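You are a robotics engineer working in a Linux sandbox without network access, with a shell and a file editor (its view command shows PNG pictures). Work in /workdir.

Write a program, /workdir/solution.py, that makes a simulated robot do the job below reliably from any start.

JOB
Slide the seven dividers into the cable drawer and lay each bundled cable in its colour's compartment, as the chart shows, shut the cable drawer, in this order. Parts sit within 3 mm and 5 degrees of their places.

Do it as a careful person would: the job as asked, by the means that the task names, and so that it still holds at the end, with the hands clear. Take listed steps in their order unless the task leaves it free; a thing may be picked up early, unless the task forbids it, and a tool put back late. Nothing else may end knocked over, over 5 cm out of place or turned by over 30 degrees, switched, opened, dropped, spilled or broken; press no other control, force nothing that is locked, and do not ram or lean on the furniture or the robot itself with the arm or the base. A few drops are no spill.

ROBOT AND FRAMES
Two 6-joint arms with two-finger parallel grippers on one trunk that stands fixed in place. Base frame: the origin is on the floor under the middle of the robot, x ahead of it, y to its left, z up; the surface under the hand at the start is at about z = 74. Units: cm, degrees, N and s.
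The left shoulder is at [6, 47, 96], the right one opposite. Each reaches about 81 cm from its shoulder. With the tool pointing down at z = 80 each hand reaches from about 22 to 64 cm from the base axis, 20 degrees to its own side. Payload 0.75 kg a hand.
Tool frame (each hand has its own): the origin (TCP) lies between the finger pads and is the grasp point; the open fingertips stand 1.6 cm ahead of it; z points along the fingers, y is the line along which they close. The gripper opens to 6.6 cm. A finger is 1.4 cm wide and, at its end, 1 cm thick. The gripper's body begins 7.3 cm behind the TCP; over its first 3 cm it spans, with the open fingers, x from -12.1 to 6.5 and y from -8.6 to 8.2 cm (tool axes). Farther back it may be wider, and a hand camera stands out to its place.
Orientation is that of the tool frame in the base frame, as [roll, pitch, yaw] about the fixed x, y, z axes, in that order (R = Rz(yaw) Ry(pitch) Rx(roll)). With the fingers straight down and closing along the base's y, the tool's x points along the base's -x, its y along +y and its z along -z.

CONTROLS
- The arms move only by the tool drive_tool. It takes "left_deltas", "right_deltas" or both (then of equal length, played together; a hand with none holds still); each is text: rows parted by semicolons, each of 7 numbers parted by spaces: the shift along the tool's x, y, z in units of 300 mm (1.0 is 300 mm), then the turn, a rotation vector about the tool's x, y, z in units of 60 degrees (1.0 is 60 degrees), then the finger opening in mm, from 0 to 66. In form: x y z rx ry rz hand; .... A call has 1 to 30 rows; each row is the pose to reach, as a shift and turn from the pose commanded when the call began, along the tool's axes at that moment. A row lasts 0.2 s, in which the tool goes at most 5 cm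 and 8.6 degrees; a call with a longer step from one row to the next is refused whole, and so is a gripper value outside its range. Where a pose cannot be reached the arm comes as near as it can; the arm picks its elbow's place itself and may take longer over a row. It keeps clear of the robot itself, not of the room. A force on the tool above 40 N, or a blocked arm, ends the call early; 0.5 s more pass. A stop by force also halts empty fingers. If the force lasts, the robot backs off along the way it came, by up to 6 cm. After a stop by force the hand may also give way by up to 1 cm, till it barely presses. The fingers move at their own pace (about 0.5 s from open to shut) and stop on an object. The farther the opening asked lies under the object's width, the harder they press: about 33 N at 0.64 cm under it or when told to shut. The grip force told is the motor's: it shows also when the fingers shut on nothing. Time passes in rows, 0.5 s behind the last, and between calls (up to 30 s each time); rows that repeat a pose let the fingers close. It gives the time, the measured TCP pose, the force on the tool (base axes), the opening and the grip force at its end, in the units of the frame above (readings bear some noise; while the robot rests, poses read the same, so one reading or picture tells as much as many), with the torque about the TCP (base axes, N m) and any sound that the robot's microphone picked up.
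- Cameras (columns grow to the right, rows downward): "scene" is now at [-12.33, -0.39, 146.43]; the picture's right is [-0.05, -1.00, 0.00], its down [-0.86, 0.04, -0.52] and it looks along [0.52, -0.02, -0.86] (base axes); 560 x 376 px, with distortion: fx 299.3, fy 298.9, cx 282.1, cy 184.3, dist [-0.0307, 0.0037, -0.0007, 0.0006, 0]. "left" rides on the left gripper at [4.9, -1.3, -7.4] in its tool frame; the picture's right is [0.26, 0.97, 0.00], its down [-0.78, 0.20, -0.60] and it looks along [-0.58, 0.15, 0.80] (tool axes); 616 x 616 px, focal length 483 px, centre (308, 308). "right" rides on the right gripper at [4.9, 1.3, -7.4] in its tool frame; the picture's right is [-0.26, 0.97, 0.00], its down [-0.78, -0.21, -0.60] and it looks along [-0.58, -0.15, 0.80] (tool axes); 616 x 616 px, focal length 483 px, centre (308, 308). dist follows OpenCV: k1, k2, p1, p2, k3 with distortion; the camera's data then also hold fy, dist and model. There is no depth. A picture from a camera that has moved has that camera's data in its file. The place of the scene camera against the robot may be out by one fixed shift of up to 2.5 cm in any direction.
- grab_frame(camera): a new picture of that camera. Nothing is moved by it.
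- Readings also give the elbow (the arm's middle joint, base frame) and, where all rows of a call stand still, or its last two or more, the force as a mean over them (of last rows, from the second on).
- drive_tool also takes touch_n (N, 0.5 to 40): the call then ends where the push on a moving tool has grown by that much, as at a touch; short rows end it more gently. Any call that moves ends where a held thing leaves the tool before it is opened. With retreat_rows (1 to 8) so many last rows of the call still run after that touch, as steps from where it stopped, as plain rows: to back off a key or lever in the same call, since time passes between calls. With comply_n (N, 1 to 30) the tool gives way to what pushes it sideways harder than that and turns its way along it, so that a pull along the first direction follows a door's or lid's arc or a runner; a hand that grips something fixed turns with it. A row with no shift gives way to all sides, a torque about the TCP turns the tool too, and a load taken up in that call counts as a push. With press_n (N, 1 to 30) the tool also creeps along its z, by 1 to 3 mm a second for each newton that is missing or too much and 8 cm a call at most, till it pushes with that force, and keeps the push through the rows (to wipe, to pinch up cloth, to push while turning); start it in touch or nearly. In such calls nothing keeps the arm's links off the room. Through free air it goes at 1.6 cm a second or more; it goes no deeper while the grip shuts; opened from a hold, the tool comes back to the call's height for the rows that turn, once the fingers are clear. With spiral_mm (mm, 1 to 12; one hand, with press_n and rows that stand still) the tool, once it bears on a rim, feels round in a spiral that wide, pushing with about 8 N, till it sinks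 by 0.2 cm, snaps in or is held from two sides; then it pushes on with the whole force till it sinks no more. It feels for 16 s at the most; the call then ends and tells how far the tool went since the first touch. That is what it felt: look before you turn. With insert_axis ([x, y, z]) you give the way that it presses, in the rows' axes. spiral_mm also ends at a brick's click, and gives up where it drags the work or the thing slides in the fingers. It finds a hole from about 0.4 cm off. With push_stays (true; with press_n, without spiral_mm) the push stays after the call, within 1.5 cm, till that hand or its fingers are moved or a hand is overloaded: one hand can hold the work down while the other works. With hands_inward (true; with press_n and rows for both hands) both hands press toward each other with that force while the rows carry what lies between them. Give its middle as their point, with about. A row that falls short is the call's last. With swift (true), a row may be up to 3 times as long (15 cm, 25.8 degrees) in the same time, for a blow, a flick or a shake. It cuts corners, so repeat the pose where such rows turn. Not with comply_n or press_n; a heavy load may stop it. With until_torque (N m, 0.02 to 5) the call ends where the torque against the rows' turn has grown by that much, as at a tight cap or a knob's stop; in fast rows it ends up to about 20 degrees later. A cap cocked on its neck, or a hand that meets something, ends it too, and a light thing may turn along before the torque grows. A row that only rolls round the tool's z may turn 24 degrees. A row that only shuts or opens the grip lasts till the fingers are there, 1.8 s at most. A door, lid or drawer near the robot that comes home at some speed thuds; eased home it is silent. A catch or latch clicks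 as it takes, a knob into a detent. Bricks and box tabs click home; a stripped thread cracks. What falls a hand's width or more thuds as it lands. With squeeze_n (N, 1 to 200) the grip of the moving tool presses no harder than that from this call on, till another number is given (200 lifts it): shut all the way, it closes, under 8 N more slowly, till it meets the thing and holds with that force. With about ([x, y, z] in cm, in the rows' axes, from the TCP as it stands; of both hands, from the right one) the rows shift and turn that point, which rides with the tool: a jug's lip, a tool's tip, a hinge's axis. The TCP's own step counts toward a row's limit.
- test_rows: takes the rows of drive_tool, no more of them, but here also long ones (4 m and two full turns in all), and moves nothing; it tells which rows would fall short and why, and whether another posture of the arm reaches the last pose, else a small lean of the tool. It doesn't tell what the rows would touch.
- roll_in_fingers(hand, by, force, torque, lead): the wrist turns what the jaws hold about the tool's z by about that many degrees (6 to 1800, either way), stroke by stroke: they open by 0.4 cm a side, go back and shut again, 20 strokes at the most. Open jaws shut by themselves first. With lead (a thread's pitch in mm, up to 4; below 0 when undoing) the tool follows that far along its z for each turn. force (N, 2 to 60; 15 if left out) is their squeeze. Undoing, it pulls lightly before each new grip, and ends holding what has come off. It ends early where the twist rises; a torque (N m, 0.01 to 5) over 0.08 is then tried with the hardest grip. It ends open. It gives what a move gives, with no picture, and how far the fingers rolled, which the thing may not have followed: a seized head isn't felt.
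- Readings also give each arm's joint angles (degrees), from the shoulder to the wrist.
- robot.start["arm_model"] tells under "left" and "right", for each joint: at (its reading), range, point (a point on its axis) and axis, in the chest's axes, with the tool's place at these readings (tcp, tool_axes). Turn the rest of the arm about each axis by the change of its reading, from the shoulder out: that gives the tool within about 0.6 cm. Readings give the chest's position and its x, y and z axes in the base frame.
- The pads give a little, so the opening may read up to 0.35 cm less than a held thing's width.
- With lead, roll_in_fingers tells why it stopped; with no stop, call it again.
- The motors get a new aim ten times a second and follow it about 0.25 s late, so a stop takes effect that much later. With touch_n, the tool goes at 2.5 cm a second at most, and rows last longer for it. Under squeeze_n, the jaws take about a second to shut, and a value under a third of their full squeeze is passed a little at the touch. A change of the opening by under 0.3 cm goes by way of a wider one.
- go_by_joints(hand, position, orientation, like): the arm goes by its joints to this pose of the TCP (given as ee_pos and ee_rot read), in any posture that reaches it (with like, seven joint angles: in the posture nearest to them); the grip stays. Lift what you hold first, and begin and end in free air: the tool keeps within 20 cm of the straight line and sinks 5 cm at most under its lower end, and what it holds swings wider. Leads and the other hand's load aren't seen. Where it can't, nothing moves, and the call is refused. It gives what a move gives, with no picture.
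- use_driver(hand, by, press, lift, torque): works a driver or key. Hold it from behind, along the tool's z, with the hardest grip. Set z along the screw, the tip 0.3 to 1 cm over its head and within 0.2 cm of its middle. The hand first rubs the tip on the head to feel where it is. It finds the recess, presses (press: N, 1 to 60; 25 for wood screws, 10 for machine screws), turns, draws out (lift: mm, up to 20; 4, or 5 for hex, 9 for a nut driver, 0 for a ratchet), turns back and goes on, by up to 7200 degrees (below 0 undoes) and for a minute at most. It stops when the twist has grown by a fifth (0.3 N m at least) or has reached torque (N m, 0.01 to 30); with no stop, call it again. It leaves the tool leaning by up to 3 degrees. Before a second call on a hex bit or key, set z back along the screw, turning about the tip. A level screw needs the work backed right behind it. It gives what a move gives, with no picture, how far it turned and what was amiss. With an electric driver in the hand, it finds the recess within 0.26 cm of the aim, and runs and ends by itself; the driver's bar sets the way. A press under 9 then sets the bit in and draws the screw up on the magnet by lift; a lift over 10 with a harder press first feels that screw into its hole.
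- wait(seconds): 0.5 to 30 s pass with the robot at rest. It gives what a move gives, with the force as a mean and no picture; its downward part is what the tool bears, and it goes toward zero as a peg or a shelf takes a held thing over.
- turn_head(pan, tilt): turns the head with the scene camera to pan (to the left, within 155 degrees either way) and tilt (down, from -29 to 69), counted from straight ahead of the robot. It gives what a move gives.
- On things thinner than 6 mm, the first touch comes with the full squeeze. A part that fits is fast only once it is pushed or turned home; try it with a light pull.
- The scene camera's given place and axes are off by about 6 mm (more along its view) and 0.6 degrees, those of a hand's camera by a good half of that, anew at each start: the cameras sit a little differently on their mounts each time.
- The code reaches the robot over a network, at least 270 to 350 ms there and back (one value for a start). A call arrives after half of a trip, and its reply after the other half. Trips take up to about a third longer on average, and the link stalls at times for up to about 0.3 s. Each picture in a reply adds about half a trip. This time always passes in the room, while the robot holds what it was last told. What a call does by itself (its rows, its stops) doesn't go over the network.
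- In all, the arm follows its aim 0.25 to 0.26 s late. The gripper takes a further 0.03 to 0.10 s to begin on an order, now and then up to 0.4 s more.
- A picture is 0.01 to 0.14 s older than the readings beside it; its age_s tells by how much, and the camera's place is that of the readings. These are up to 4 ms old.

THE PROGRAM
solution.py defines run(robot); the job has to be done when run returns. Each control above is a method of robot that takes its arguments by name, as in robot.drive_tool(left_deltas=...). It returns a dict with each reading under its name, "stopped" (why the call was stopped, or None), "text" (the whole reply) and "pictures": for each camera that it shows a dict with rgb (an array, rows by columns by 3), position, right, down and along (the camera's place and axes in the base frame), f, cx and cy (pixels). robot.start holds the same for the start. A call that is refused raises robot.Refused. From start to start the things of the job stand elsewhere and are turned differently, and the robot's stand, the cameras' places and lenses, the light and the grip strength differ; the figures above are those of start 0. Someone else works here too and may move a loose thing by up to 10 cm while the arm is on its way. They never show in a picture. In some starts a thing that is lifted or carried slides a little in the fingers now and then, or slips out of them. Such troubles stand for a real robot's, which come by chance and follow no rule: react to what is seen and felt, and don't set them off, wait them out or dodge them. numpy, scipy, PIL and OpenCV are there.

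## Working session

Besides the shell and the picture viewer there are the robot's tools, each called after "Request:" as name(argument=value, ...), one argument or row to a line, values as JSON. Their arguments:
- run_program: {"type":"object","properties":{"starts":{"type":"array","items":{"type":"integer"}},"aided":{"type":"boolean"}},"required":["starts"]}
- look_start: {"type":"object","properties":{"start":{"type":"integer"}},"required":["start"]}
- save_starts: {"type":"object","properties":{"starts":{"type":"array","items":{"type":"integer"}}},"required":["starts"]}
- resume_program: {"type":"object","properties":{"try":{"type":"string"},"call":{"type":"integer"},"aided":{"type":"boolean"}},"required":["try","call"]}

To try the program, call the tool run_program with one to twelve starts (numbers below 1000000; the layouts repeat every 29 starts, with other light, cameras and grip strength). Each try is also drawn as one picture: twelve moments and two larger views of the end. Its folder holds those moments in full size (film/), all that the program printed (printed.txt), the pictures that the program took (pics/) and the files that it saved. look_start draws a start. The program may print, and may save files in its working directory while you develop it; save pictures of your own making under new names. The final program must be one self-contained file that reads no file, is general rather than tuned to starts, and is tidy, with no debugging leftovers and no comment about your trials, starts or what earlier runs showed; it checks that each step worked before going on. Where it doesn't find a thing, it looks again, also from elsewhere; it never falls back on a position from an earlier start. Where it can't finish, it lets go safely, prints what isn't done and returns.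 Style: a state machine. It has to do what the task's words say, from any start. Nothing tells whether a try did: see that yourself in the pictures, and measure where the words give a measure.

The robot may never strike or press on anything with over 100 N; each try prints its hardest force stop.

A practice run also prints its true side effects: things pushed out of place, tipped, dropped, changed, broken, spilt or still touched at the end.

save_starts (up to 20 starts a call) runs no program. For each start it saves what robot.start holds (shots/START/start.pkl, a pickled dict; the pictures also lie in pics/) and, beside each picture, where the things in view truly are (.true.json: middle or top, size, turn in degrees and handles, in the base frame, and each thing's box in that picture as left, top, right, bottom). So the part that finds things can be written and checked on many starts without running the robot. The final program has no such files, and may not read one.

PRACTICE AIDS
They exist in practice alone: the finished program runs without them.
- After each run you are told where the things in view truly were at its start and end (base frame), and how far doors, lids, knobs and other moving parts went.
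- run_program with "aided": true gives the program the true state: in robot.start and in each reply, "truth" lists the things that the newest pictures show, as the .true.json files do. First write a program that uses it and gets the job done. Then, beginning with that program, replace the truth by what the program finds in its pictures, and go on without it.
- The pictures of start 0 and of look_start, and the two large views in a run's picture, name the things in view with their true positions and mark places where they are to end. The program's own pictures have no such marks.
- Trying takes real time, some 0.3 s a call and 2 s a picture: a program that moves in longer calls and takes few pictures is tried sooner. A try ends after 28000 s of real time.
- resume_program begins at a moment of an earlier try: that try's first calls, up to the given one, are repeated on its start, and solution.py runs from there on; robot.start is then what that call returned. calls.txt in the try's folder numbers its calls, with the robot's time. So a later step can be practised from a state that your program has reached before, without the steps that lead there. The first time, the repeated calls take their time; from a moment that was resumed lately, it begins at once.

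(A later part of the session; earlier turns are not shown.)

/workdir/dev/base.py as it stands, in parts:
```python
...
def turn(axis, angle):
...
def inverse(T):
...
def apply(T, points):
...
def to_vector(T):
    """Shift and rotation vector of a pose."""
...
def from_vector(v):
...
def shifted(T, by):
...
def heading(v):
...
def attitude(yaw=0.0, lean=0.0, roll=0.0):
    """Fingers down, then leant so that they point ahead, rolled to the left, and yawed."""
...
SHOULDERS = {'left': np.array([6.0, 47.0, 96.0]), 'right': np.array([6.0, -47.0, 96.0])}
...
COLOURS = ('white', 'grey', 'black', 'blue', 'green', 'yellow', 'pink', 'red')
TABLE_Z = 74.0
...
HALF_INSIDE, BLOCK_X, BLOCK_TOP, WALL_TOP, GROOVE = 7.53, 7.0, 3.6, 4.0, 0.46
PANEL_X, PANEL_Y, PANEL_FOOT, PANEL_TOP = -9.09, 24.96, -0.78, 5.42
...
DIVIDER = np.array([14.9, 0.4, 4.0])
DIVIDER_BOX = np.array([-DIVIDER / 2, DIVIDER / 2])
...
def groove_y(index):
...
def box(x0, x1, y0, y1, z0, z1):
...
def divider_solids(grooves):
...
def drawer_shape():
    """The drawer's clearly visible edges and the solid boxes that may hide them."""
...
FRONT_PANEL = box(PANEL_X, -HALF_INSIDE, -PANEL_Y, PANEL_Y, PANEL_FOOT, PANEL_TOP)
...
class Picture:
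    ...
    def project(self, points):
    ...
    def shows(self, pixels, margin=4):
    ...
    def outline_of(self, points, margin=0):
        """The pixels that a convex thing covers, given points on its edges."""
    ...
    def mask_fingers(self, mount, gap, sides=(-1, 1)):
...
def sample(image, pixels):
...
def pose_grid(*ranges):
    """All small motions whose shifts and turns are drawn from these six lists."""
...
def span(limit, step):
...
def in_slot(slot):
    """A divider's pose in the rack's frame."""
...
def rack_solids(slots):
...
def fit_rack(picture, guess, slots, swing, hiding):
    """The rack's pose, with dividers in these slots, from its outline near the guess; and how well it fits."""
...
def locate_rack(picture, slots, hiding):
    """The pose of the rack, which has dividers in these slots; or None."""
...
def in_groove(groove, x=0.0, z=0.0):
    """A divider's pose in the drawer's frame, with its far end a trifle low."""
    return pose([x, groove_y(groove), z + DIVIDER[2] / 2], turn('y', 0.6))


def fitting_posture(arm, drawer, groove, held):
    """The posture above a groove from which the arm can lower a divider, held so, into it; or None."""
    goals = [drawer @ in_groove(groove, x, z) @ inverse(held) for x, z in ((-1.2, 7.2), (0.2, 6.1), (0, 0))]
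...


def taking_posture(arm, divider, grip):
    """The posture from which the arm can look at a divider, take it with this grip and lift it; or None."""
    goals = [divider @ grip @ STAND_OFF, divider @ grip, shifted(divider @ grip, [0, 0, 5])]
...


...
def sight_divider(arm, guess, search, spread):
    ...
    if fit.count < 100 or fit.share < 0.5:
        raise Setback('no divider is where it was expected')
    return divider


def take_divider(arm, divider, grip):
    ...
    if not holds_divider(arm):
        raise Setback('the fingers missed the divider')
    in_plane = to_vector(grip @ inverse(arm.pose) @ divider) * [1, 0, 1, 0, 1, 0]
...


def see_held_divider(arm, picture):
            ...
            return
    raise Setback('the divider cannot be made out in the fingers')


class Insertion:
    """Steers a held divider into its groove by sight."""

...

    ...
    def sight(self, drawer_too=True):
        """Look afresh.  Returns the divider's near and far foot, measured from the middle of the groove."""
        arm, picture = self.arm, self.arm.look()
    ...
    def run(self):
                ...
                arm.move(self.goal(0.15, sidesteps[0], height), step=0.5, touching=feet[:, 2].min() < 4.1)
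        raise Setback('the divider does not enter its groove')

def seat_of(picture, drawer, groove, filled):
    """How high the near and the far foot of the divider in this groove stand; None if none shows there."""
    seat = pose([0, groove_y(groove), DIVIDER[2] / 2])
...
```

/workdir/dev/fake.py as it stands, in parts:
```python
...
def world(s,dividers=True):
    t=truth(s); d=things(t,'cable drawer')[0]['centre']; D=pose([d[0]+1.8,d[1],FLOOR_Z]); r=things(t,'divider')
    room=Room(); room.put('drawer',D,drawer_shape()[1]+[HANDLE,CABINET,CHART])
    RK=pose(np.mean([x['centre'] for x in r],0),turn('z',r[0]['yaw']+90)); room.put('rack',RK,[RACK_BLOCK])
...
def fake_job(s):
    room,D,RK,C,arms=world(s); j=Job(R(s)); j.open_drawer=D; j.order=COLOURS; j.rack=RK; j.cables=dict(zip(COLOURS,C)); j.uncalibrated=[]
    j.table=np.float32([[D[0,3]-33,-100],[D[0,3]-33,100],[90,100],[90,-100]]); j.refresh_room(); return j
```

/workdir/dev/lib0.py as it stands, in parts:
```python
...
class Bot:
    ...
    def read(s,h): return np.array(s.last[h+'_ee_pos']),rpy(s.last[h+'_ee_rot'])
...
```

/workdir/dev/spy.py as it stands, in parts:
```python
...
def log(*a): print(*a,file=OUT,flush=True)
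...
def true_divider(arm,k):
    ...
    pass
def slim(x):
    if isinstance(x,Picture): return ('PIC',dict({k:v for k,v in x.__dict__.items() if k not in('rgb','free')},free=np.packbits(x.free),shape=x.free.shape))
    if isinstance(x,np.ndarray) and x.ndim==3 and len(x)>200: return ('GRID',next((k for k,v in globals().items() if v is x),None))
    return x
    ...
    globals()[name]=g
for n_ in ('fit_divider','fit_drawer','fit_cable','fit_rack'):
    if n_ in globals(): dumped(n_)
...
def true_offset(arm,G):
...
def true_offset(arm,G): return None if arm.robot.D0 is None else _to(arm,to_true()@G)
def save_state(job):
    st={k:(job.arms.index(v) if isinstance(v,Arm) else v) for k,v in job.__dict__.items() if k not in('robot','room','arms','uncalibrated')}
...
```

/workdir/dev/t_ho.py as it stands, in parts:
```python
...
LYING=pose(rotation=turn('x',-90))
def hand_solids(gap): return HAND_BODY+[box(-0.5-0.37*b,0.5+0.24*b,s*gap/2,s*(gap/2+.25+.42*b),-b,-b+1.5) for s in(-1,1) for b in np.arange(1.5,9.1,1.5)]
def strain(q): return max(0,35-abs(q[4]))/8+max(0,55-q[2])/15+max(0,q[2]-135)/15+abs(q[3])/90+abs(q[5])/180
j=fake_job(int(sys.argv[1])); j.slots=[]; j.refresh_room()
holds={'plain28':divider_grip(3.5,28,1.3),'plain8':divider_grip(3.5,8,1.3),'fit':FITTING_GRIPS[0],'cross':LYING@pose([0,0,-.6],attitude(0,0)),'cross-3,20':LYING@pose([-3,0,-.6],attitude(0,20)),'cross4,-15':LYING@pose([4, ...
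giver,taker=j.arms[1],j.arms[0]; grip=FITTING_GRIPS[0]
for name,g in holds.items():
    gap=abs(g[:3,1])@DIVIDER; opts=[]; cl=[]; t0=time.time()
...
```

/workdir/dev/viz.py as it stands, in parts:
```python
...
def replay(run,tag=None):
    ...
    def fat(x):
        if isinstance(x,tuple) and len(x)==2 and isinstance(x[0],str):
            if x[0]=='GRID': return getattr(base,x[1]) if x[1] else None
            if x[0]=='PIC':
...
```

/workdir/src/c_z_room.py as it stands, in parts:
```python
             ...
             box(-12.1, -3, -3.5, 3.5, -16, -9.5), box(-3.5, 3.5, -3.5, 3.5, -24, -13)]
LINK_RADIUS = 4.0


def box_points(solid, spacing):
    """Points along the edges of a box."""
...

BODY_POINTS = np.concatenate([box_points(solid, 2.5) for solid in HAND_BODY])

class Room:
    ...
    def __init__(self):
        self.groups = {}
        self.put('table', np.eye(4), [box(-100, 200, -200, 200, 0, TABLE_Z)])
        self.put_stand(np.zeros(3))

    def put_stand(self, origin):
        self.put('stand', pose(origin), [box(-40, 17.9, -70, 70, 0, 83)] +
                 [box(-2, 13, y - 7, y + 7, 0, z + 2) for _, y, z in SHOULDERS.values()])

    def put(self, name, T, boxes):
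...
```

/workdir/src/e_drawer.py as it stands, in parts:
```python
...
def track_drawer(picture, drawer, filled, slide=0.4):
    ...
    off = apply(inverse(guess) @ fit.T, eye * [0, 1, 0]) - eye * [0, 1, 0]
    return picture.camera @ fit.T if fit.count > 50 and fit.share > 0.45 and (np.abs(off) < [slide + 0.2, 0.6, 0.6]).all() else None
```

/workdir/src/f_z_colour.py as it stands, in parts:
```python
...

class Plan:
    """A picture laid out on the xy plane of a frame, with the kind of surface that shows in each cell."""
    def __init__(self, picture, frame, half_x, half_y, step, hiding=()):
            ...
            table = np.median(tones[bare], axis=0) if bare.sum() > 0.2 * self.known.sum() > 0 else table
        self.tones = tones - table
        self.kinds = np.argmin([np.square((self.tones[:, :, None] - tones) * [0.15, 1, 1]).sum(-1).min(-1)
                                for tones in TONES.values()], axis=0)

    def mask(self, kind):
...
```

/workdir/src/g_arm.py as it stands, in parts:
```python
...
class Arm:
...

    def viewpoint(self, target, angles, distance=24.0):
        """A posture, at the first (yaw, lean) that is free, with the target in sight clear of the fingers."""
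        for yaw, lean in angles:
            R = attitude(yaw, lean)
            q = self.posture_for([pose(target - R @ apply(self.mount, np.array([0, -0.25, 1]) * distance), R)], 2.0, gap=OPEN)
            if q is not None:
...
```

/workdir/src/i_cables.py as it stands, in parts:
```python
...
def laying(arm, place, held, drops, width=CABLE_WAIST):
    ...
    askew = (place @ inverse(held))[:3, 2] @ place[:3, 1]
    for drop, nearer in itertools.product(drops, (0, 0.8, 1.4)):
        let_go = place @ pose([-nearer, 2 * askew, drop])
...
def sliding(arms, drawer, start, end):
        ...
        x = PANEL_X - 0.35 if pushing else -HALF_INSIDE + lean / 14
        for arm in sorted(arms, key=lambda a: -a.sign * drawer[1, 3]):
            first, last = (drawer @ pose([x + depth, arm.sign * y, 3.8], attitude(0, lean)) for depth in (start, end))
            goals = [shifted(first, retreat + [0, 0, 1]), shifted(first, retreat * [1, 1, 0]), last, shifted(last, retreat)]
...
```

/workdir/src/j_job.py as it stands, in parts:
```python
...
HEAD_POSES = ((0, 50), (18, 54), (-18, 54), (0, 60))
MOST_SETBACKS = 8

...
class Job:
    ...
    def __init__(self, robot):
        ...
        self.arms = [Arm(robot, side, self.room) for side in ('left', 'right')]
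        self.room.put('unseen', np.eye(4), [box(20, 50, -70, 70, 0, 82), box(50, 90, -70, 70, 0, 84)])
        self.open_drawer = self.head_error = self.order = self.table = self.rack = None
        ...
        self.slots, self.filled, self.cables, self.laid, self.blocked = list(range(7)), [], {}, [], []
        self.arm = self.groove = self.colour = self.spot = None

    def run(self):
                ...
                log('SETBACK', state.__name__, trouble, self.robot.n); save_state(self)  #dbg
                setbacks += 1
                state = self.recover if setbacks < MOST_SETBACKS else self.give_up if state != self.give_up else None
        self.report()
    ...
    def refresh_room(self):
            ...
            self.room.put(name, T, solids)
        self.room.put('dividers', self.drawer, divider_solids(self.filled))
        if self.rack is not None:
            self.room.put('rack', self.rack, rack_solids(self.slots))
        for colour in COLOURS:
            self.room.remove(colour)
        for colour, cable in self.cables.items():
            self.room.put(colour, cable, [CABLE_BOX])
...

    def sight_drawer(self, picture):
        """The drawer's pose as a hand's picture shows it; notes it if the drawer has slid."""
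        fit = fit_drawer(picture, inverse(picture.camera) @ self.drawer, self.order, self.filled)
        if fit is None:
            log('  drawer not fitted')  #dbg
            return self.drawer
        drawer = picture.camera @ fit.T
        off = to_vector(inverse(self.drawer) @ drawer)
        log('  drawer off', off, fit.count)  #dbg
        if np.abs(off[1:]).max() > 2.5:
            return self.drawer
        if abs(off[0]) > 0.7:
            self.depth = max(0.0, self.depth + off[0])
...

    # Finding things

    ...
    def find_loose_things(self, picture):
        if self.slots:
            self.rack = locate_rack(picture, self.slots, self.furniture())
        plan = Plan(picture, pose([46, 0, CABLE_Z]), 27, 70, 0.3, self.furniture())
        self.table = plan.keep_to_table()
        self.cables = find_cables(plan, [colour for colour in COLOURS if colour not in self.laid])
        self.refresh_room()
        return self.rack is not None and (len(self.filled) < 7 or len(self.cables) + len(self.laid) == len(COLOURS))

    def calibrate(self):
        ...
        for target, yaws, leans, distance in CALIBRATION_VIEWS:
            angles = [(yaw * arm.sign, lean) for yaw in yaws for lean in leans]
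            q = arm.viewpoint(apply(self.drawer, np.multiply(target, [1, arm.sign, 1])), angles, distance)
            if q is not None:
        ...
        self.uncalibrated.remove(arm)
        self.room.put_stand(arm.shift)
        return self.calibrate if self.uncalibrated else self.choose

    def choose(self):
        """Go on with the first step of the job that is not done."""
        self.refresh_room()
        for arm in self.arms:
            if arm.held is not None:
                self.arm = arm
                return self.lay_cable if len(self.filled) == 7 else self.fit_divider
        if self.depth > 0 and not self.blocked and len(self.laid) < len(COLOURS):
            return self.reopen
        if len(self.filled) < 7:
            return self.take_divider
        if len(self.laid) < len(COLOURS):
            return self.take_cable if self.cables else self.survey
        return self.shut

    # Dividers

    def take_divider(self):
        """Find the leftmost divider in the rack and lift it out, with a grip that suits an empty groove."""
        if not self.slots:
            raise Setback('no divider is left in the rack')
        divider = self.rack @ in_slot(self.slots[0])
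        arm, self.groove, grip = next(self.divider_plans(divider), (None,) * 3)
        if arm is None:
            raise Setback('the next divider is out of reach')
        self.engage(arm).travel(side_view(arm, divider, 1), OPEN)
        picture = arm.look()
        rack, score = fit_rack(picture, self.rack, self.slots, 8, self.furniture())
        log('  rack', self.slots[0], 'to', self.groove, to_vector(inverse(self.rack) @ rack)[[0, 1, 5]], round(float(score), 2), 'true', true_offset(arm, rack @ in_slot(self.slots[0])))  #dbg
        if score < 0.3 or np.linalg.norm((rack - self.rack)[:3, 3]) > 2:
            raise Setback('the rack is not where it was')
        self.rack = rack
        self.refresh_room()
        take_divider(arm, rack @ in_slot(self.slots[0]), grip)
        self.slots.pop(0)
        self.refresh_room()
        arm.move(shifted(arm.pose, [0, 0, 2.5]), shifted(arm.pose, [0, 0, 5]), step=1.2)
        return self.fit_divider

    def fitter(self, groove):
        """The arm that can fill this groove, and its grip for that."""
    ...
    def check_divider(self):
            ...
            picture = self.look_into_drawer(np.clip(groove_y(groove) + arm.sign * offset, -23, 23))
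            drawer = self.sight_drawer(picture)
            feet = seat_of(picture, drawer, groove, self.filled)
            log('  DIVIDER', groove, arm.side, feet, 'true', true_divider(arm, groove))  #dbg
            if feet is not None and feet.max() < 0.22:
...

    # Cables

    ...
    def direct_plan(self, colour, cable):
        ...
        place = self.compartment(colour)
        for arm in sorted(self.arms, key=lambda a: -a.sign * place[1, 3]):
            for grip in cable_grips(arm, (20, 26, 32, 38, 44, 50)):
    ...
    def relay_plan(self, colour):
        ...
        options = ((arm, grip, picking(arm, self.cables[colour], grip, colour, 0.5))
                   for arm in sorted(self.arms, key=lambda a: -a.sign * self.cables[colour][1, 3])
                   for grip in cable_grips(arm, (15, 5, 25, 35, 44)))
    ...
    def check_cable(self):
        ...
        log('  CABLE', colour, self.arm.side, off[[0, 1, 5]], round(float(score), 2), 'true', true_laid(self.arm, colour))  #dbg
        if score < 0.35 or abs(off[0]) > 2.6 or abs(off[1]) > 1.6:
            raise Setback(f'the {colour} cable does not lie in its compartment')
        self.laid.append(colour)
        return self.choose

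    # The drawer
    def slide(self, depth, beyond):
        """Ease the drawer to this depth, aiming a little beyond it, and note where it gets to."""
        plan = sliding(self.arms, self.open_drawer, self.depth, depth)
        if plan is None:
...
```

```bash
cd /workdir && cp -r src /tmp/src_019 && sed -i 's/fit.count > 50 and fit.share > 0.45 and (np.abs(off)/fit.count > 50 and fit.share > 0.62 and (np.abs(off)/' src/e_drawer.py && cat > src/h_dividers.py <<'E'
# ------------------------------------------------------------------ handling dividers

def face_grip(from_end, lean, depth):
    """A hand's pose on a divider's faces: over its top edge, leaning back over its near end."""
    return pose([from_end - DIVIDER[0] / 2, 0, DIVIDER[2] / 2 - depth], attitude(0, lean))


def cross_grip(along, lean):
    """A hand's pose across a divider that lies flat, with the fingertips just short of its long edges."""
    return pose(rotation=turn('x', -90)) @ pose([along, 0, 0.5], attitude(0, lean))


FITTING_GRIPS = (face_grip(5.0, 40, 1.2), face_grip(4.7, 45, 0.85), face_grip(5.6, 36, 1.2))
PLAIN_GRIPS = [face_grip(3.5, lean, 1.2) for lean in (28, 18, 38, 8)]
CROSS_GRIPS = [cross_grip(along, lean) for along in (-2, -3.5, 0, -5.3) for lean in (10, 0, 22, 34)]
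DIVIDER_FEET = np.array([[-1, 0, -1], [1, 0, -1]]) * DIVIDER / 2
STAND_OFF = pose([0, 0, -2.3])
END_FOR_END = pose(rotation=turn('z', 180))
FLIPS = [np.eye(4)] + [pose(rotation=turn(axis, 180)) for axis in 'zxy']

WIDE_SEARCH = pose_grid(span(1.2, 0.3), span(1.2, 0.3), span(1.2, 0.3), [0], span(3, 3), span(3, 3))
CLOSE_SEARCH = pose_grid([0], span(0.7, 0.05), span(0.2, 0.2), span(2, 2), [0], span(2, 1))
HELD_SEARCH = pose_grid(span(0.5, 0.1), [0], span(0.5, 0.1), span(1.5, 0.75), span(6, 1.5), [0])
SLIPPED_SEARCH = pose_grid(span(1.6, 0.2), [0], span(1.6, 0.2), span(1.5, 1.5), span(26, 2), [0])


def width_in(grip):
    """How wide a divider is between the fingers of this grip."""
    return DIVIDER[np.abs(grip[:3, 1]).argmax()]


def opening_for(grip):
    return width_in(grip) + 1.4


def in_groove(groove, x=0.0, z=0.0):
    """A divider's pose in the drawer's frame, with its far end a trifle low."""
    return pose([x, groove_y(groove), z + DIVIDER[2] / 2], turn('y', 0.6))


def fitting_posture(arm, drawer, groove, held):
    """The posture above a groove from which the arm can lower a divider, held so, into it; or None."""
    goals = [drawer @ in_groove(groove, x, z) @ inverse(held) for x, z in ((-1.2, 7.2), (0.2, 6.1), (0, 0))]
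    return arm.posture_for(goals, -0.3, gap=DIVIDER[1], load=NOTHING, ignore=('dividers',))


def suits_fitting(held):
    """Whether a divider that is held so leaves the camera a good view of its groove."""
    off = to_vector(inverse(FITTING_GRIPS[0]) @ inverse(held))
    along, _, up = inverse(held)[:3, 3] - FITTING_GRIPS[0][:3, 3]
    return abs(along) < 1.2 and -0.6 < up < 0.8 and np.linalg.norm(off[3:]) < 9


def taking_posture(arm, divider, grip, lift=5):
    """The posture from which the arm can look at a divider, take it with this grip and lift it; or None."""
    goals = [divider @ grip @ STAND_OFF, divider @ grip, shifted(divider @ grip, [0, 0, lift])]
    return arm.posture_for(goals, 0.2, gap=opening_for(grip), load=NOTHING)


def side_view(arm, divider):
    """A posture from which the hand's camera sees a divider's face: its left one, or the upper one if it is tilted."""
    side = -1 if divider[2, 1] < -0.2 else 1
    return arm.viewpoint(apply(divider, [-1, 0, 0]), [divider[:3, :3] @ attitude(-11 * arm.sign - side * swing, lean)
                                                       for lean in (30, 20, 10) for swing in (35, 25, 50, 65)])


def sight_divider(arm, guess, search, spread, hiding=()):
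    picture = arm.look()
    for T, solids in hiding:
        picture.mask(T, solids)
    divider, fit = fit_divider(picture, guess, search, spread)
    log('  take', arm.robot.n, to_vector(inverse(guess) @ divider), fit.count, round(fit.share, 2), 'true', true_offset(arm, divider))  #dbg
    if fit.count < 100 or fit.share < 0.5:
        raise Setback('no divider is where it was expected')
    return divider


def take_divider(arm, divider, grip, q, hiding=()):
    """From this posture, line up on a divider whose place is known fairly well, and close on it."""
    arm.travel(q, opening_for(grip))
    if width_in(grip) == DIVIDER[1]:
        divider = sight_divider(arm, divider, CLOSE_SEARCH, [0.05, 1, 0.1, 1, 0.2, 1.5], hiding)
        arm.move(divider @ grip @ STAND_OFF, divider @ grip, step=0.6)
        arm.settle(divider @ grip, 0.2, 2)
    else:
        arm.move(divider @ grip, step=0.6)
        arm.move(divider @ grip @ pose([0, 0, 1.3]), step=0.25, touching=True)
    log('   hand', to_vector(inverse(divider @ grip) @ arm.pose))  #dbg
    arm.grip(SHUT)
    log('   gap', arm.gap)  #dbg
    if not max(0.1, width_in(grip) - 0.6) < arm.gap < width_in(grip) + 0.3:
        raise Setback('the fingers missed the divider')
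    in_plane = to_vector(inverse(arm.pose) @ divider @ grip) * [1, 0, 1, 0, 1, 0]
    arm.hold(from_vector(in_plane) @ inverse(grip), DIVIDER_BOX)


def see_held_divider(arm, picture, hiding=()):
    """Note where the divider now sits in the hand, as the picture shows it.  Returns whether it shows."""
    held = arm.held
    picture.mask_fingers(arm.mount, arm.gap, (-arm.sign,) if arm.gap < 1 else (-1, 1))
    for T, solids in hiding:
        picture.mask(T, solids)
    for search, least in ((HELD_SEARCH, 0.6), (SLIPPED_SEARCH, 0.72)):
        divider, fit = fit_divider(picture, arm.pose @ held, search, [1, 0.05, 1, 1.5, 3, 0.4], inverse(held))
        log('     held', to_vector(inverse(arm.pose) @ divider @ inverse(held)), fit.count, round(fit.share, 2))  #dbg
        if fit.count > 60 and fit.share > least:
            arm.hold(inverse(arm.pose) @ divider, DIVIDER_BOX)
            return True
    return False


def handovers(giver, taker, grip, x):
    """Ways to pass the divider on, easiest first: (giver's pose, the divider's pose as the taker faces it)."""
    options = []
    for giving in (flip @ inverse(giver.held) for flip in FLIPS):
        between = Room()
        between.put('hand', giving, hand_solids(giver.gap + 1.5))
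        room = between.clearance(apply(grip, hand_points(opening_for(grip))))
        for ahead, z, swing, roll, pitch in itertools.product((0, 4), (86, 90, 94), *[(0, 30, 60, 90)] * 2, (0, 20, -20)):
            place = pose([x + ahead, 0, z], turn('z', -taker.sign * swing) @ turn('y', pitch) @ turn('x', -taker.sign * roll))
            if room > 0.5:
                cost = giver.strain(place @ giving) + taker.strain(place @ grip) + (z + ahead / 2) / 8 + 1 / room
                options.append((cost, place @ giving, place))
    return [option[1:] for option in sorted(options, key=lambda option: option[0]) if option[0] < np.inf]


class Insertion:
    """Steers a held divider into its groove by sight."""

    def __init__(self, arm, drawer, groove, filled):
        self.arm, self.drawer, self.groove, self.filled = arm, drawer, groove, filled
        self.sidesteps, self.clear, self.pull = [0, 0, 0.12, -0.12, 0.2, -0.2], 0.15, 0.25

    def goal(self, x, z):
        return self.drawer @ shifted(in_groove(self.groove, x, z), [0, self.sidesteps[0], 0]) @ inverse(self.arm.held)

    def sight(self, drawer_too):
        """Look afresh.  Returns the divider's near and far foot, measured from the middle of the groove."""
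        arm, picture = self.arm, self.arm.look()
        drawer = track_drawer(picture, self.drawer, self.filled) if drawer_too else None
        self.drawer = self.drawer if drawer is None else drawer
        if not see_held_divider(arm, picture, [(self.drawer, [FRONT_PANEL])]):
            raise Setback('the divider cannot be made out in the fingers')
        feet = apply(inverse(self.drawer) @ arm.pose @ arm.held, DIVIDER_FEET) - [0, groove_y(self.groove), 0]
        log('    sight', arm.robot.n, feet[0], feet[1], drawer_too and drawer is not None, 'true', true_divider(arm, self.groove), 'F', arm.force)  #dbg
        return feet

    def run(self):
        """Pass the front panel's top, draw the near end against the panel, line up, and go straight down."""
        state = self.above_panel
        for _ in range(26):
            state = state(self.sight(state != self.entering))
            if state is None:
                return
        raise Setback('the divider does not enter its groove')

    def lower(self, feet, x, top, bottom):
        """Correct the pose.  The joints overshoot when they reverse, so this goes on downward if there is room."""
        height = feet[:, 2].mean() - 0.12
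        height = min(height, top) if height > bottom else top + 0.4 * (height < bottom - 0.3)
        self.arm.move(self.goal(x, height), step=0.5, touching=x < 0)

    def above_panel(self, feet):
        if abs(feet[0, 0] + DIVIDER[0] / 2 - self.clear - 0.1) < 0.25 and np.abs(feet[:, 1]).max() < 0.4 and feet[0, 2] < 7.2:
            self.arm.move(self.goal(self.clear, 5.0), self.goal(-self.pull, 4.8), step=0.4, touching=True)
            return self.behind_panel
        self.lower(feet, self.clear, 6.5, 5.75)
        return self.above_panel

    def behind_panel(self, feet):
        if feet[0, 2] > PANEL_TOP - 0.1 and feet[0, 2] > feet[1, 2] + 0.45:
            self.clear = min(self.clear + 0.15, 0.45)
            self.arm.rise(1.2)
            return self.above_panel
        drawn = feet[1, 0] < HALF_INSIDE + 0.02
        if drawn and np.abs(feet[:, 1] - self.sidesteps[0]).max() < 0.12:
            self.arm.move(self.goal(-self.pull, 2.5), step=0.25, touching=True)
            return self.entering
        self.pull = min(self.pull + 0.15 * (not drawn), 0.7)
        self.lower(feet, -self.pull, 4.7, 4.2)
        return self.behind_panel

    def entering(self, feet):
        if feet[:, 2].max() < 3.2:
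            self.arm.move(self.goal(-0.25, -0.15), step=0.4, touching=True)
            return None
        self.sidesteps = self.sidesteps[1:] + self.sidesteps[:1]
        self.pull = min(self.pull + 0.15 * (feet[1, 2] > feet[0, 2]), 0.7)
        self.arm.rise(4.4 - feet[:, 2].min())
        self.arm.move(self.goal(0, 4.8), step=0.4, touching=True)
        return self.behind_panel


def seat_of(picture, drawer, groove, filled):
    """How high the near and the far foot of the divider in this groove stand; None if none shows there."""
    seat = pose([0, groove_y(groove), DIVIDER[2] / 2])
    solids = [solid - seat[:3, 3] for solid in drawer_shape()[1] + divider_solids(set(filled) - {groove})]
    search = pose_grid([0], span(0.1, 0.1), np.arange(-0.2, 2.5, 0.1), [0], span(4, 0.8), [0])
    divider, fit = fit_divider(picture, drawer @ seat, search, [0.1, 0.05, 2, 0.5, 4, 0.2], solids=solids)
    feet = apply(inverse(drawer) @ divider, DIVIDER_FEET)
    log('    seat', groove, feet[0], feet[1], fit.count, round(fit.share, 2))  #dbg
    return feet[:, 2] if fit.count > 80 and fit.share > 0.5 else None


E
python3 - <<'E'
p='src/c_z_room.py'; s=open(p).read()
s=s.replace('''BODY_POINTS =''','''def hand_solids(gap):
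    return HAND_BODY + [box(-0.5 - 0.37 * back, 0.5 + 0.24 * back, side * gap / 2, side * (gap / 2 + 0.25 + 0.42 * back),
                            -back, 1.5 - back) for side in (-1, 1) for back in np.arange(1.5, 9.1, 1.5)]


BODY_POINTS =''')
s=s.replace('''        self.groups = {}
        self.put('table', np.eye(4), [box(-100, 200, -200, 200, 0, TABLE_Z)])
        self.put_stand(np.zeros(3))

    def put_stand(self, origin):
        self.put('stand', pose(origin), [box(-40, 17.9, -70, 70, 0, 83)] +
                 [box(-2, 13, y - 7, y + 7, 0, z + 2) for _, y, z in SHOULDERS.values()])
''','''        self.groups = {}
''')
s=s.replace("LINK_RADIUS = 4.0\n","""LINK_RADIUS = 4.0
TABLE = box(-100, 200, -200, 200, 0, TABLE_Z)
STAND = [box(-40, 17.9, -70, 70, 0, 83)] + [box(-2, 13, y - 7, y + 7, 0, z + 2) for _, y, z in SHOULDERS.values()]
""")
open(p,'w').write(s)

p='src/g_arm.py'; s=open(p).read()
s=s.replace('''    def viewpoint(self, target, angles, distance=24.0):
        """A posture, at the first (yaw, lean) that is free, with the target in sight clear of the fingers."""
        for yaw, lean in angles:
            R = attitude(yaw, lean)
''','''    def strain(self, T):
        """How near this pose brings the arm to being stretched, folded, twisted or straight in the wrist."""
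        return min((max(0, 35 - abs(q[4])) / 8 + max(0, 55 - q[2], q[2] - 135) / 15 + abs(q[3]) / 90 + abs(q[5]) / 180
                    for q in self.postures(T)), default=np.inf)

    def viewpoint(self, target, attitudes, distance=24.0):
        """A posture, in the first of the attitudes that is free, with the target in sight clear of the fingers."""
        for R in attitudes:
''')
open(p,'w').write(s)

p='src/f_z_colour.py'; s=open(p).read()
s=s.replace('''class Plan:''','''def kinds_of(tones):
    """For each of these tones, given against the table's, the index of the nearest kind of surface."""
    return np.argmin([np.square((tones[..., None, :] - known) * [0.15, 1, 1]).sum(-1).min(-1) for known in TONES.values()], axis=0)


class Plan:''')
s=s.replace('''        self.tones = tones - table
        self.kinds = np.argmin([np.square((self.tones[:, :, None] - tones) * [0.15, 1, 1]).sum(-1).min(-1)
                                for tones in TONES.values()], axis=0)
''','''        self.table_tone, self.tones, self.kinds = table, tones - table, kinds_of(tones - table)
''')
open(p,'w').write(s)
E
cat > src/f_zzz_stray.py <<'E'
# ------------------------------------------------------------------ things that lie any way round

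DIVIDER_FACE = np.array([[x, 0, z] for x in span(7, 1) for z in span(1.6, 0.8)])


def evidence(picture, near, kind, explained):
    """For each pixel, how much it speaks for a stray thing of this kind, beside the known ones (pose, solids)."""
    kinds = kinds_of(tones_of(picture.rgb) - Plan(picture, pose(near), 25, 40, 0.5).table_tone)
    worth = np.float32([1 if name == kind else -1 if name in ('table', 'lining') else -0.4 for name in TONES])[kinds]
    for T, solids in explained:
        for solid in solids:
            covered = picture.outline_of(apply(T, box_points(solid, 2.0)), int(0.012 * picture.f))
            worth[covered] = np.minimum(worth[covered], 0)
    worth[~picture.free] = 0
    worth[[0, -1]] = worth[:, [0, -1]] = 0
    return cv2.GaussianBlur(worth, (0, 0), 0.004 * picture.f)


def search_pose(rate, low, high, seed=0):
    """The best rated pose, and its rating, within these limits of x, y, z, yaw, pitch and roll."""
    random = np.random.default_rng(seed)
    tried = random.uniform(low, high, (30000, 6))
    for spread in (1, 1, 0.8, 0.6, 0.5, 0.4, 0.3, 0.2, 0.15, 0.1, 0.07, 0):
        poses = np.tile(np.eye(4, dtype=np.float32), (len(tried), 1, 1))
        poses[:, :3, :3], poses[:, :3, 3] = Rotation.from_euler('ZYX', tried[:, 3:], degrees=True).as_matrix(), tried[:, :3]
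        ratings = rate(poses)
        best = np.argsort(-ratings)[:int(20 + 200 * spread)]
        parents = tried[random.choice(best, 4000)]
        tried = np.r_[tried[best], parents + spread * random.normal(0, [1, 1, 0.8, 7, 5, 14], parents.shape)]
        tried[:, :3] = np.clip(tried[:, :3], low[:3], high[:3])
    return poses[best[0]].astype(float), ratings[best[0]]


def find_stray_divider(pictures, near, reach, explained):
    """The pose of a divider that explains the most of the wood that is not explained yet, and its score."""
    views = [(picture, evidence(picture, near, 'wood', explained)) for picture in pictures]

    def rate(poses):
        points = np.float32(DIVIDER_FACE) @ poses[:, :3, :3].transpose(0, 2, 1) + poses[:, None, :3, 3]
        rating = -0.3 * np.maximum(0, TABLE_Z + 0.1 - points[..., 2].min(1))
        for picture, worth in views:
            rays = poses[:, :3, 3] - picture.camera[:3, 3]
            facing = np.abs((rays * poses[:, :3, 1]).sum(1)) / np.linalg.norm(rays, axis=1)
            rating += (facing + 0.1) * sample(worth, picture.project(points)).mean(1) / len(views)
        return rating

    highest = TABLE_Z + (7 if len(views) > 1 else 1.5)
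    return search_pose(rate, np.r_[near[:2] - reach, TABLE_Z + 0.2, 0, -20, 0], np.r_[near[:2] + reach, highest, 180, 20, 180])


E
python3 - <<'E'
p='/workdir/src/j_job.py'; s=open(p).read()
s=s.replace('''        self.room.put('unseen',''','''        self.room.put('table', np.eye(4), [TABLE])
        self.room.put('stand', np.eye(4), STAND)
        self.room.put('unseen',''')
s=s.replace("self.room.put_stand(arm.shift)","self.room.put('stand', pose(arm.shift), STAND)")
s=s.replace("        self.arm = self.groove = self.colour = self.spot = None\n","        self.arm = self.groove = self.colour = self.spot = self.stray = None\n        self.misses, self.passes, self.stray_waits = 0, 0, False\n")
s=s.replace("                setbacks += 1\n","                setbacks, self.misses = setbacks + 1, self.misses + 1\n")
s=s.replace("""            angles = [(yaw * arm.sign, lean) for yaw in yaws for lean in leans]
            q = arm.viewpoint(apply(self.drawer, np.multiply(target, [1, arm.sign, 1])), angles, distance)""",
"""            attitudes = [attitude(yaw * arm.sign, lean) for yaw in yaws for lean in leans]
            q = arm.viewpoint(apply(self.drawer, np.multiply(target, [1, arm.sign, 1])), attitudes, distance)""")
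s=s.replace("""        for colour in COLOURS:
            self.room.remove(colour)
""","""        self.room.put('stray', self.stray, [] if self.stray is None else [DIVIDER_BOX])
        for colour in COLOURS:
            self.room.remove(colour)
""")
a=s.index("    def sight_drawer"); b=s.index("    # Finding things")
s=s[:a]+'''    def sight_drawer(self, picture):
        """The drawer's pose as a hand's picture shows it, or None; notes it if the drawer has slid."""
        for slide in (0.4, 2.5, 8):
            drawer = track_drawer(picture, self.drawer, self.filled, slide)
            if drawer is not None:
                depth = (inverse(self.open_drawer) @ drawer)[0, 3]
                self.depth = depth if depth > 0.5 else 0.0
                self.refresh_room()
                return drawer
        return None

'''+s[b:]
s=s.replace("""        if self.slots:
            self.rack = locate_rack(picture, self.slots, self.furniture())
""","""        rack = locate_rack(picture, self.slots, self.furniture())
        self.rack = self.rack if rack is None else rack
""").replace("""        return self.rack is not None and (len""","""        return (rack is not None or not self.slots) and (len""")
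a=s.index("    def choose"); b=s.index("    # Cables")
s=s[:a]+'''    def choose(self):
        """Go on with the first step of the job that is not done."""
        self.refresh_room()
        if self.depth > 0 and not self.blocked and len(self.laid) < len(COLOURS):
            return self.reopen
        for arm in self.arms:
            if arm.held is not None:
                self.arm = arm
                return self.lay_cable if len(self.filled) == 7 else self.carry_divider
        if len(self.filled) + len(self.slots) < 7 and not (self.slots and self.stray_waits):
            return self.find_stray
        if len(self.filled) < 7:
            return self.take_divider
        if len(self.laid) < len(COLOURS):
            return self.take_cable if self.cables else self.survey
        return self.shut

    def nearest_arms(self, T):
        return sorted(self.arms, key=lambda arm: -arm.sign * T[1, 3])

    def pick_plan(self, plans):
        """The first of these plans; after setbacks a later one, so that the same thing is not tried over and over."""
        plans = list(itertools.islice(plans, 1 + self.misses // 2))
        return plans[-1] if plans else None

    # Dividers

    def empty_grooves(self):
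        return [groove for groove in range(7) if groove not in self.filled]

    def fitting_grips(self, arm):
        """The grips with which this arm can fill some empty groove, those for the leftmost first."""
        for groove, grip in itertools.product(self.empty_grooves(), FITTING_GRIPS):
            if fitting_posture(arm, self.drawer, groove, inverse(grip)) is not None:
                yield grip

    def divider_plans(self, dividers, arms):
        """Ways to take a divider, which is given in each pose that it may be faced in: (arm, pose, grip, posture)."""
        for arm in arms:
            for grip in [*itertools.islice(self.fitting_grips(arm), 2), *PLAIN_GRIPS, *CROSS_GRIPS]:
                for divider in dividers:
                    q = taking_posture(arm, divider, grip) if (divider @ grip)[2, 2] < -0.6 else None
                    if q is not None:
                        yield arm, divider, grip, q

    def take_divider(self):
        """Find the leftmost divider in the rack and lift it out."""
        divider = self.rack @ in_slot(self.slots[0])
        arm = self.engage(next(self.divider_plans([divider], self.nearest_arms(divider)), self.nearest_arms(divider))[0])
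        arm.travel(side_view(arm, divider), OPEN)
        rack, score = fit_rack(arm.look(), self.rack, self.slots, 8, self.furniture())
        log('  rack', self.slots[0], to_vector(inverse(self.rack) @ rack)[[0, 1, 5]], round(float(score), 2), 'true', true_offset(arm, rack @ in_slot(self.slots[0])))  #dbg
        if score < 0.3 or np.linalg.norm((rack - self.rack)[:3, 3]) > 2:
            raise Setback('the rack is not where it was')
        self.rack = rack
        self.refresh_room()
        plan = self.pick_plan(self.divider_plans([rack @ in_slot(self.slots[0])], [arm]))
        if plan is None:
            raise Setback('the next divider is out of reach')
        take_divider(*plan)
        self.slots.pop(0)
        return self.lift_divider

    def lift_divider(self):
        self.passes, self.stray_waits = 0, False
        self.refresh_room()
        self.arm.rise(5)
        return self.carry_divider

    def look_down_on(self, point):
        """Pictures of a place on the table from several sides, by the hand that gets the most of them."""
        sides = ((-60, -45, -30), (60, 45, 30), (0, -15, 15))
        views = {arm: [q for yaws in sides for q in [arm.viewpoint(point, [
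            attitude(yaw - 11 * arm.sign, lean) for yaw in yaws for lean in (0, -10, 10, 20, 30)], 30)] if q is not None]
            for arm in self.nearest_arms(pose(point))}
        arm, pictures = self.engage(max(views, key=lambda a: len(views[a]))), []
        for q in views[arm]:
            arm.travel(q, OPEN)
            pictures.append(arm.look())
        return pictures

    def find_stray(self):
        """Search for a divider that is neither in the rack nor in a groove: from the head, then with a hand."""
        self.stray = None
        for arm in self.arms:
            arm.park()
        known = [(self.rack, rack_solids(self.slots)), (self.drawer, divider_solids(self.filled))]
        glimpse, score = find_stray_divider([self.head_picture(*HEAD_POSES[0])], np.array([42, -5, TABLE_Z]), [22, 58], known)
        log('  glimpse', glimpse[:3, 3], score)  #dbg
        places = [glimpse[:3, 3]] * int(score > 0.15) + [self.rack[:3, 3]] + [apply(self.drawer, [0, y, 2]) for y in (12, -12)]
        for place in places:
            pictures = self.look_down_on(place)
            if len(pictures) > 1:
                rack, score = fit_rack(pictures[-1], self.rack, self.slots, 4, self.furniture())
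                known[0] = (rack if score > 0.5 else self.rack, rack_solids(self.slots))
                stray, score = find_stray_divider(pictures, place, [13, 13], known)
                log('  STRAY', self.robot.n, stray[:3, 3], eul(stray), score, 'true', true_stray(self.arm, stray))  #dbg
                if score > 0.08:
                    self.stray = stray
                    return self.take_stray
        self.stray_waits = True
        raise Setback('a divider is missing')

    def take_stray(self):
        self.refresh_room()
        plan = self.pick_plan(self.divider_plans([self.stray @ flip for flip in FLIPS], self.nearest_arms(self.stray)))
        if plan is None:
            self.stray_waits = True
            raise Setback('the fingers find no room round the dropped divider')
        log('  stray grip', plan[0].side, to_vector(plan[2]))  #dbg
        self.engage(plan[0])
        take_divider(*plan)
        self.stray = None
        return self.lift_divider

    def carry_divider(self):
        """Take the held divider to an empty groove if the hand and its grip suit one, else pass it on."""
        arm = self.arm
        if not see_held_divider(arm, arm.look()):
            log('   not seen')  #dbg
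        for self.groove in self.empty_grooves() if suits_fitting(arm.held) else []:
            q = fitting_posture(arm, self.drawer, self.groove, arm.held)
            if q is not None:
                self.engage(arm).travel(q)
                return self.fit_divider
        return self.hand_over

    def hand_over(self):
        """Hold the divider out across the middle; the other hand takes it by a free edge."""
        giver, taker = self.arm, self.other(self.arm)
        self.passes += 1
        if self.passes % 5 == 0:
            raise Setback('neither hand gets a grip that suits a groove')
        grip = next(self.fitting_grips(taker), PLAIN_GRIPS[0])
        for giving, place in handovers(giver, taker, grip, self.open_drawer[0, 3] - 21):
            q = giver.posture_for([giving, giving @ pose([0, 0, -7])], 1.5)
            if q is not None and taking_posture(taker, place, grip, 0) is not None and side_view(taker, place) is not None:
                break
        else:
            raise Setback('the hands cannot meet')
        faced = inverse(giver.held) @ inverse(giving) @ place
        log('  pass', giver.side, place[:3, 3], eul(place), q)  #dbg
        giver.travel(q)
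        see_held_divider(giver, giver.look())
        giver.move(place @ inverse(giver.held @ faced))
        divider, hiding = giver.pose @ giver.held @ faced, [(giver.pose, hand_solids(giver.gap)[len(HAND_BODY):][:2])]
        self.room.put('given', divider, [DIVIDER_BOX])
        self.room.put('hand', giver.pose, hand_solids(giver.gap))
        self.arm = taker
        taker.travel(side_view(taker, divider), OPEN)
        divider = sight_divider(taker, divider, WIDE_SEARCH, [1, 1, 1, 2, 2, 2])
        self.room.put('given', divider, [DIVIDER_BOX])
        take_divider(taker, divider, grip, taking_posture(taker, divider, grip, 0))
        self.arm = giver
        giver.let_go(giver.gap + 1.5)
        giver.move(giver.pose @ pose([0, 0, -3]), giver.pose @ pose([0, 0, -7]))
        self.room.put('hand', taker.pose, hand_solids(taker.gap))
        self.engage(taker)
        self.room.remove('hand')
        self.room.remove('given')
        return self.carry_divider

    def fit_divider(self):
        Insertion(self.arm, self.drawer, self.groove, self.filled).run()
        return self.leave_divider

    def leave_divider(self):
        arm = self.arm
        arm.let_go(2.0)
        self.room.put('dividers', self.drawer, divider_solids(self.filled + [self.groove]))
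        arm.move(arm.pose @ pose([0, 0, -1.5]), shifted(arm.pose, [-2, 0, 5]), touching=True)
        return self.check_divider

    def look_into_drawer(self, y, height=11):
        """A picture by the working hand from above the drawer's front, about this far to the left in it."""
        arm = self.arm
        views = (self.drawer @ pose([-7 - k / 2, y + arm.sign * k / 2, height], attitude(-arm.sign * k, lean))
                 for k in range(0, 20, 2) for lean in (20, 30))
        arm.travel(next((q for q in (arm.posture_for([T], 2, gap=OPEN) for T in views) if q is not None), None), OPEN)
        return arm.look()

    def check_divider(self):
        """See that the divider stands on the floor in its groove; if two views show it high, press it home."""
        arm, groove, high = self.arm, self.groove, []
        for offset, height in ((6.5, 11), (5, 13), (8, 11), (-3, 12)):
            picture = self.look_into_drawer(np.clip(groove_y(groove) + arm.sign * offset, -23, 23), height)
            drawer = self.sight_drawer(picture)
            self.room.put('dividers', self.drawer, divider_solids(self.filled + [groove]))
            feet = None if drawer is None else seat_of(picture, drawer, groove, self.filled)
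            log('  DIVIDER', groove, arm.side, feet, 'true', true_divider(arm, groove))  #dbg
            if feet is not None and feet.max() < 0.25:
                self.filled.append(groove)
                self.misses = 0
                return self.choose
            high += [] if feet is None else [feet]
            if len(high) == 2:
                return self.press_home(drawer, np.mean(high, axis=0))
        raise Setback('the divider does not show in its groove')

    def press_home(self, drawer, feet):
        self.passes += 1
        if self.passes % 5 == 0:
            raise Setback('the divider does not go down to the floor')
        arm, grip = self.arm, FITTING_GRIPS[1]
        slope = math.degrees((feet[0] - feet[1]) / DIVIDER[0])
        divider = drawer @ in_groove(self.groove, 0, feet.mean()) @ pose(rotation=turn('y', slope))
        take_divider(arm, divider, grip, arm.posture_for([divider @ grip @ STAND_OFF, divider @ grip], gap=opening_for(grip)))
        arm.move(drawer @ in_groove(self.groove, -0.4, -0.4) @ inverse(arm.held), step=0.3, touching=True)
        return self.leave_divider

'''+s[b:]
s=s.replace("sliding(self.arms, self.open_drawer, self.depth, depth)","sliding([arm for arm in self.nearest_arms(self.drawer) if arm.held is None], self.open_drawer, self.depth, depth)")
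s=s.replace("for arm in sorted(self.arms, key=lambda a: -a.sign * place[1, 3]):","for arm in self.nearest_arms(place):")
s=s.replace("for arm in sorted(self.arms, key=lambda a: -a.sign * self.cables[colour][1, 3])","for arm in self.nearest_arms(self.cables[colour])")
s=s.replace("""        drawer = self.sight_drawer(picture)
        place = self.compartment(colour, drawer)""","""        drawer = self.sight_drawer(picture)
        drawer = self.drawer if drawer is None else drawer
        place = self.compartment(colour, drawer)""").replace("if score < 0.35 or abs(off[0])","if score < 0.2 or abs(off[0])")
s=s.replace("        self.laid.append(colour)\n","        self.laid.append(colour)\n        self.misses = 0\n")
s=s.replace("MOST_SETBACKS = 8","MOST_SETBACKS = 10")
open(p,'w').write(s)
p='/workdir/src/i_cables.py'; s=open(p).read()
s=s.replace("        for arm in sorted(arms, key=lambda a: -a.sign * drawer[1, 3]):\n            first","        for arm in arms:\n            first")
s=s.replace("    for drop, nearer in itertools.product(drops, (0, 0.8, 1.4)):","    for drop, nearer in sorted(itertools.product(drops, (0, 0.8, 1.4)), key=lambda pair: pair[0] + 0.7 * pair[1]):")
open(p,'w').write(s)
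p='/workdir/dev/spy.py'; s=open(p).read()
s=s.replace("def save_state","""def true_stray(arm,G):
    c=things(arm.robot.truth or [],'divider')
    if not c or arm.robot.D0 is None: return None
    G=to_true()@G; t=min(c,key=lambda x:np.linalg.norm(x['centre']-G[:3,3])); return np.array(t['centre']),t['centre']-G[:3,3],t['yaw'],t['tilt'],t['foot_top_z']
def save_state""").replace("for n_ in ('fit_divider','fit_drawer','fit_cable','fit_rack'):","for n_ in ('fit_divider','fit_drawer','fit_cable','fit_rack','track_drawer'):")
s=s.replace("def slim(x):\n","def slim(x):\n    if isinstance(x,list) and x and isinstance(x[0],Picture): return ('PICS',[slim(p) for p in x])\n").replace("'track_drawer')","'track_drawer','find_stray_divider')")
open(p,'w').write(s)
p='/workdir/dev/viz.py'; s=open(p).read()
s=s.replace("            if x[0]=='GRID'","            if x[0]=='PICS': return [fat(p) for p in x[1]]\n            if x[0]=='GRID'")
open(p,'w').write(s)
p='/workdir/dev/fake.py'; s=open(p).read()
s=s.replace("room=Room(); room.put('drawer'","room=Room(); room.put('table',np.eye(4),[TABLE]); room.put('stand',np.eye(4),STAND); room.put('drawer'").replace("j.rack=RK;","j.rack=RK if abs(heading(RK[:3,0]))<90 else RK@END_FOR_END;")
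open(p,'w').write(s)
E
sed -i 's/divider, hiding = giver.pose @ giver.held @ faced, .*/divider = giver.pose @ giver.held @ faced/' src/j_job.py
dev/build.sh; cat > dev/t_take.py <<'E'
import sys,time; sys.path.insert(0,'/workdir/dev')
from fake import *
for s in range(int(sys.argv[1]),29,2):
    j=fake_job(s); o=[]; t0=time.time()
    for slot in range(7):
        j.slots=list(range(slot,7)); j.refresh_room(); d=j.rack@in_slot(slot)
        p=next(j.divider_plans([d],j.nearest_arms(d)),None)
        if p is None: o.append('NONE'); continue
        arm,d,g,q=p; arm.held=inverse(g); arm.gap=.3; t=arm.side[0]+f'{np.degrees(np.arcsin(g[0,2])):.0f}'+('' if side_view(arm,d) is not None else 'NOVIEW'); j.slots.pop(0); j.refresh_room()
        for _ in range(3):
            k=next((k for k in j.empty_grooves() if suits_fitting(arm.held) and fitting_posture(arm,j.drawer,k,arm.held) is not None),None)
            if k is not None: j.filled.append(k); t+=f':{k}'; break
            tk=j.other(arm); g=next(j.fitting_grips(tk),PLAIN_GRIPS[0])
            for n,(giving,place) in enumerate(handovers(arm,tk,g,j.drawer[0,3]-21)):
                if arm.posture_for([giving,giving@pose([0,0,-7])],1.5) is not None and taking_posture(tk,place,g,0) is not None and side_view(tk,place) is not None: break
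            else: t+='NOMEET'
            t+=f'>{n}'; arm.held=None; arm=tk; arm.held=inverse(g); arm.gap=.3
        else: t+='FAIL'
        arm.held=None; o.append(t)
    print(s,*o,round(time.time()-t0),flush=True)
E
(python3 dev/t_take.py 0 > /tmp/a0 2>&1 & python3 dev/t_take.py 1 > /tmp/a1 2>&1; wait); sort -n /tmp/a0 /tmp/a1
```

```text
0 r40:2 r40:3 r40:4 r40:5 r40:6 r28>21:0 r28>21:1 2
1 r40:0 r40:1 r40:2 r40:3 r40:4 r18>36>21:5 r28>27>21:6 4
2 r40:2 r40:3 r40:4 r40:5 r40:6 r18>36:0 r18>36:1 3
3 r40:5 r40:6 r28>7:0 r28>7:1 r28>7:2 r28>7:3 r18>21:4 3
4 r40:2 r40:3 r40:4 r40:5 r40:6 r28>7:0 r18>27:1 2
5 r40:5 r40:6 r28>7:0 r28>7:1 r28>7:2 r28>7:3 r28>7:4 3
6 r40:5 r40:6 r28>7:0 r28>7:1 r28>7:2 r28>7:3 r18>21:4 3
7 r40:2 r40:3 r40:4 r40:5 r40:6 r18>36:0 r18>36:1 3
8 r40:4 r40:5 r40:6 r28>21:0 r28>21:1 r28>21:2 r28>21:3 3
9 r40:2 r40:3 r40:4 r40:5 r40:6 r18>36:0 r28>21:1 3
10 r28>21:0 r28>21:1 r40:4 r40:5 r40:6 r28>21:2 r18>36:3 4
11 r40:5 r40:6 r28>21:0 r28>21:1 r28>13:2 r28>13:3 r28>13:4 3
12 r40:2 r40:3 r40:4 r40:5 r40:6 r28>7:0 r28>7:1 1
13 r40:2 r40:3 r40:4 r40:5 r40:6 r28>7:0 r28>7:1 2
14 r40:2 r40:3 r40:4 r40:5 r40:6 r28>21:0 r28>21:1 2
15 r28>21:0 r40:5 r40:6 r28>21:1 r28>21:2 r28>13:3 r28>13:4 3
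16 r28>21:0 r40:2 r40:3 r40:4 r40:5 r40:6 r28>21:1 2
17 r40:2 r40:3 r40:4 r40:5 r40:6 r28>21:0 r28>21:1 2
18 r40:2 r40:3 r40:4 r40:5 r40:6 r28>21:0 r18>36:1 2
19 r40:4 r40:5 r40:6 r28>21:0 r28>21:1 r28>21:2 r28>21:3 3
20 r45:4 r40:5 r40:6 r28>13:0 r28>13:1 r28>13:2 r28>13:3 2
21 r28>21:0 r28>21:1 r28>21:2 r18>36>21:3 r18>36>21:4 r28>27>21:5 r40:6 7
22 r40:2 r40:3 r40:4 r40:5 r40:6 r28>21:0 r28>21:1 2
23 r40:4 r40:5 r40:6 r28>21:0 r28>21:1 r18>36:2 r28>21:3 3
24 r40:5 r40:6 r28>7:0 r28>7:1 r28>7:2 r28>7:3 r28>7:4 3
25 r40:2 r40:3 r40:4 r40:5 r40:6 r18>36:0 r18>36:1 2
26 r40:4 r40:5 r40:6 r28>21:0 r28>21:1 r18>36:2 r18>36:3 4
27 r40:2 r40:3 r40:4 r40:5 r40:6 r28>7:0 r28>7:1 1
28 r40:2 r40:3 r40:4 r40:5 r40:6 r28>21:0 r28>21:1 1
```

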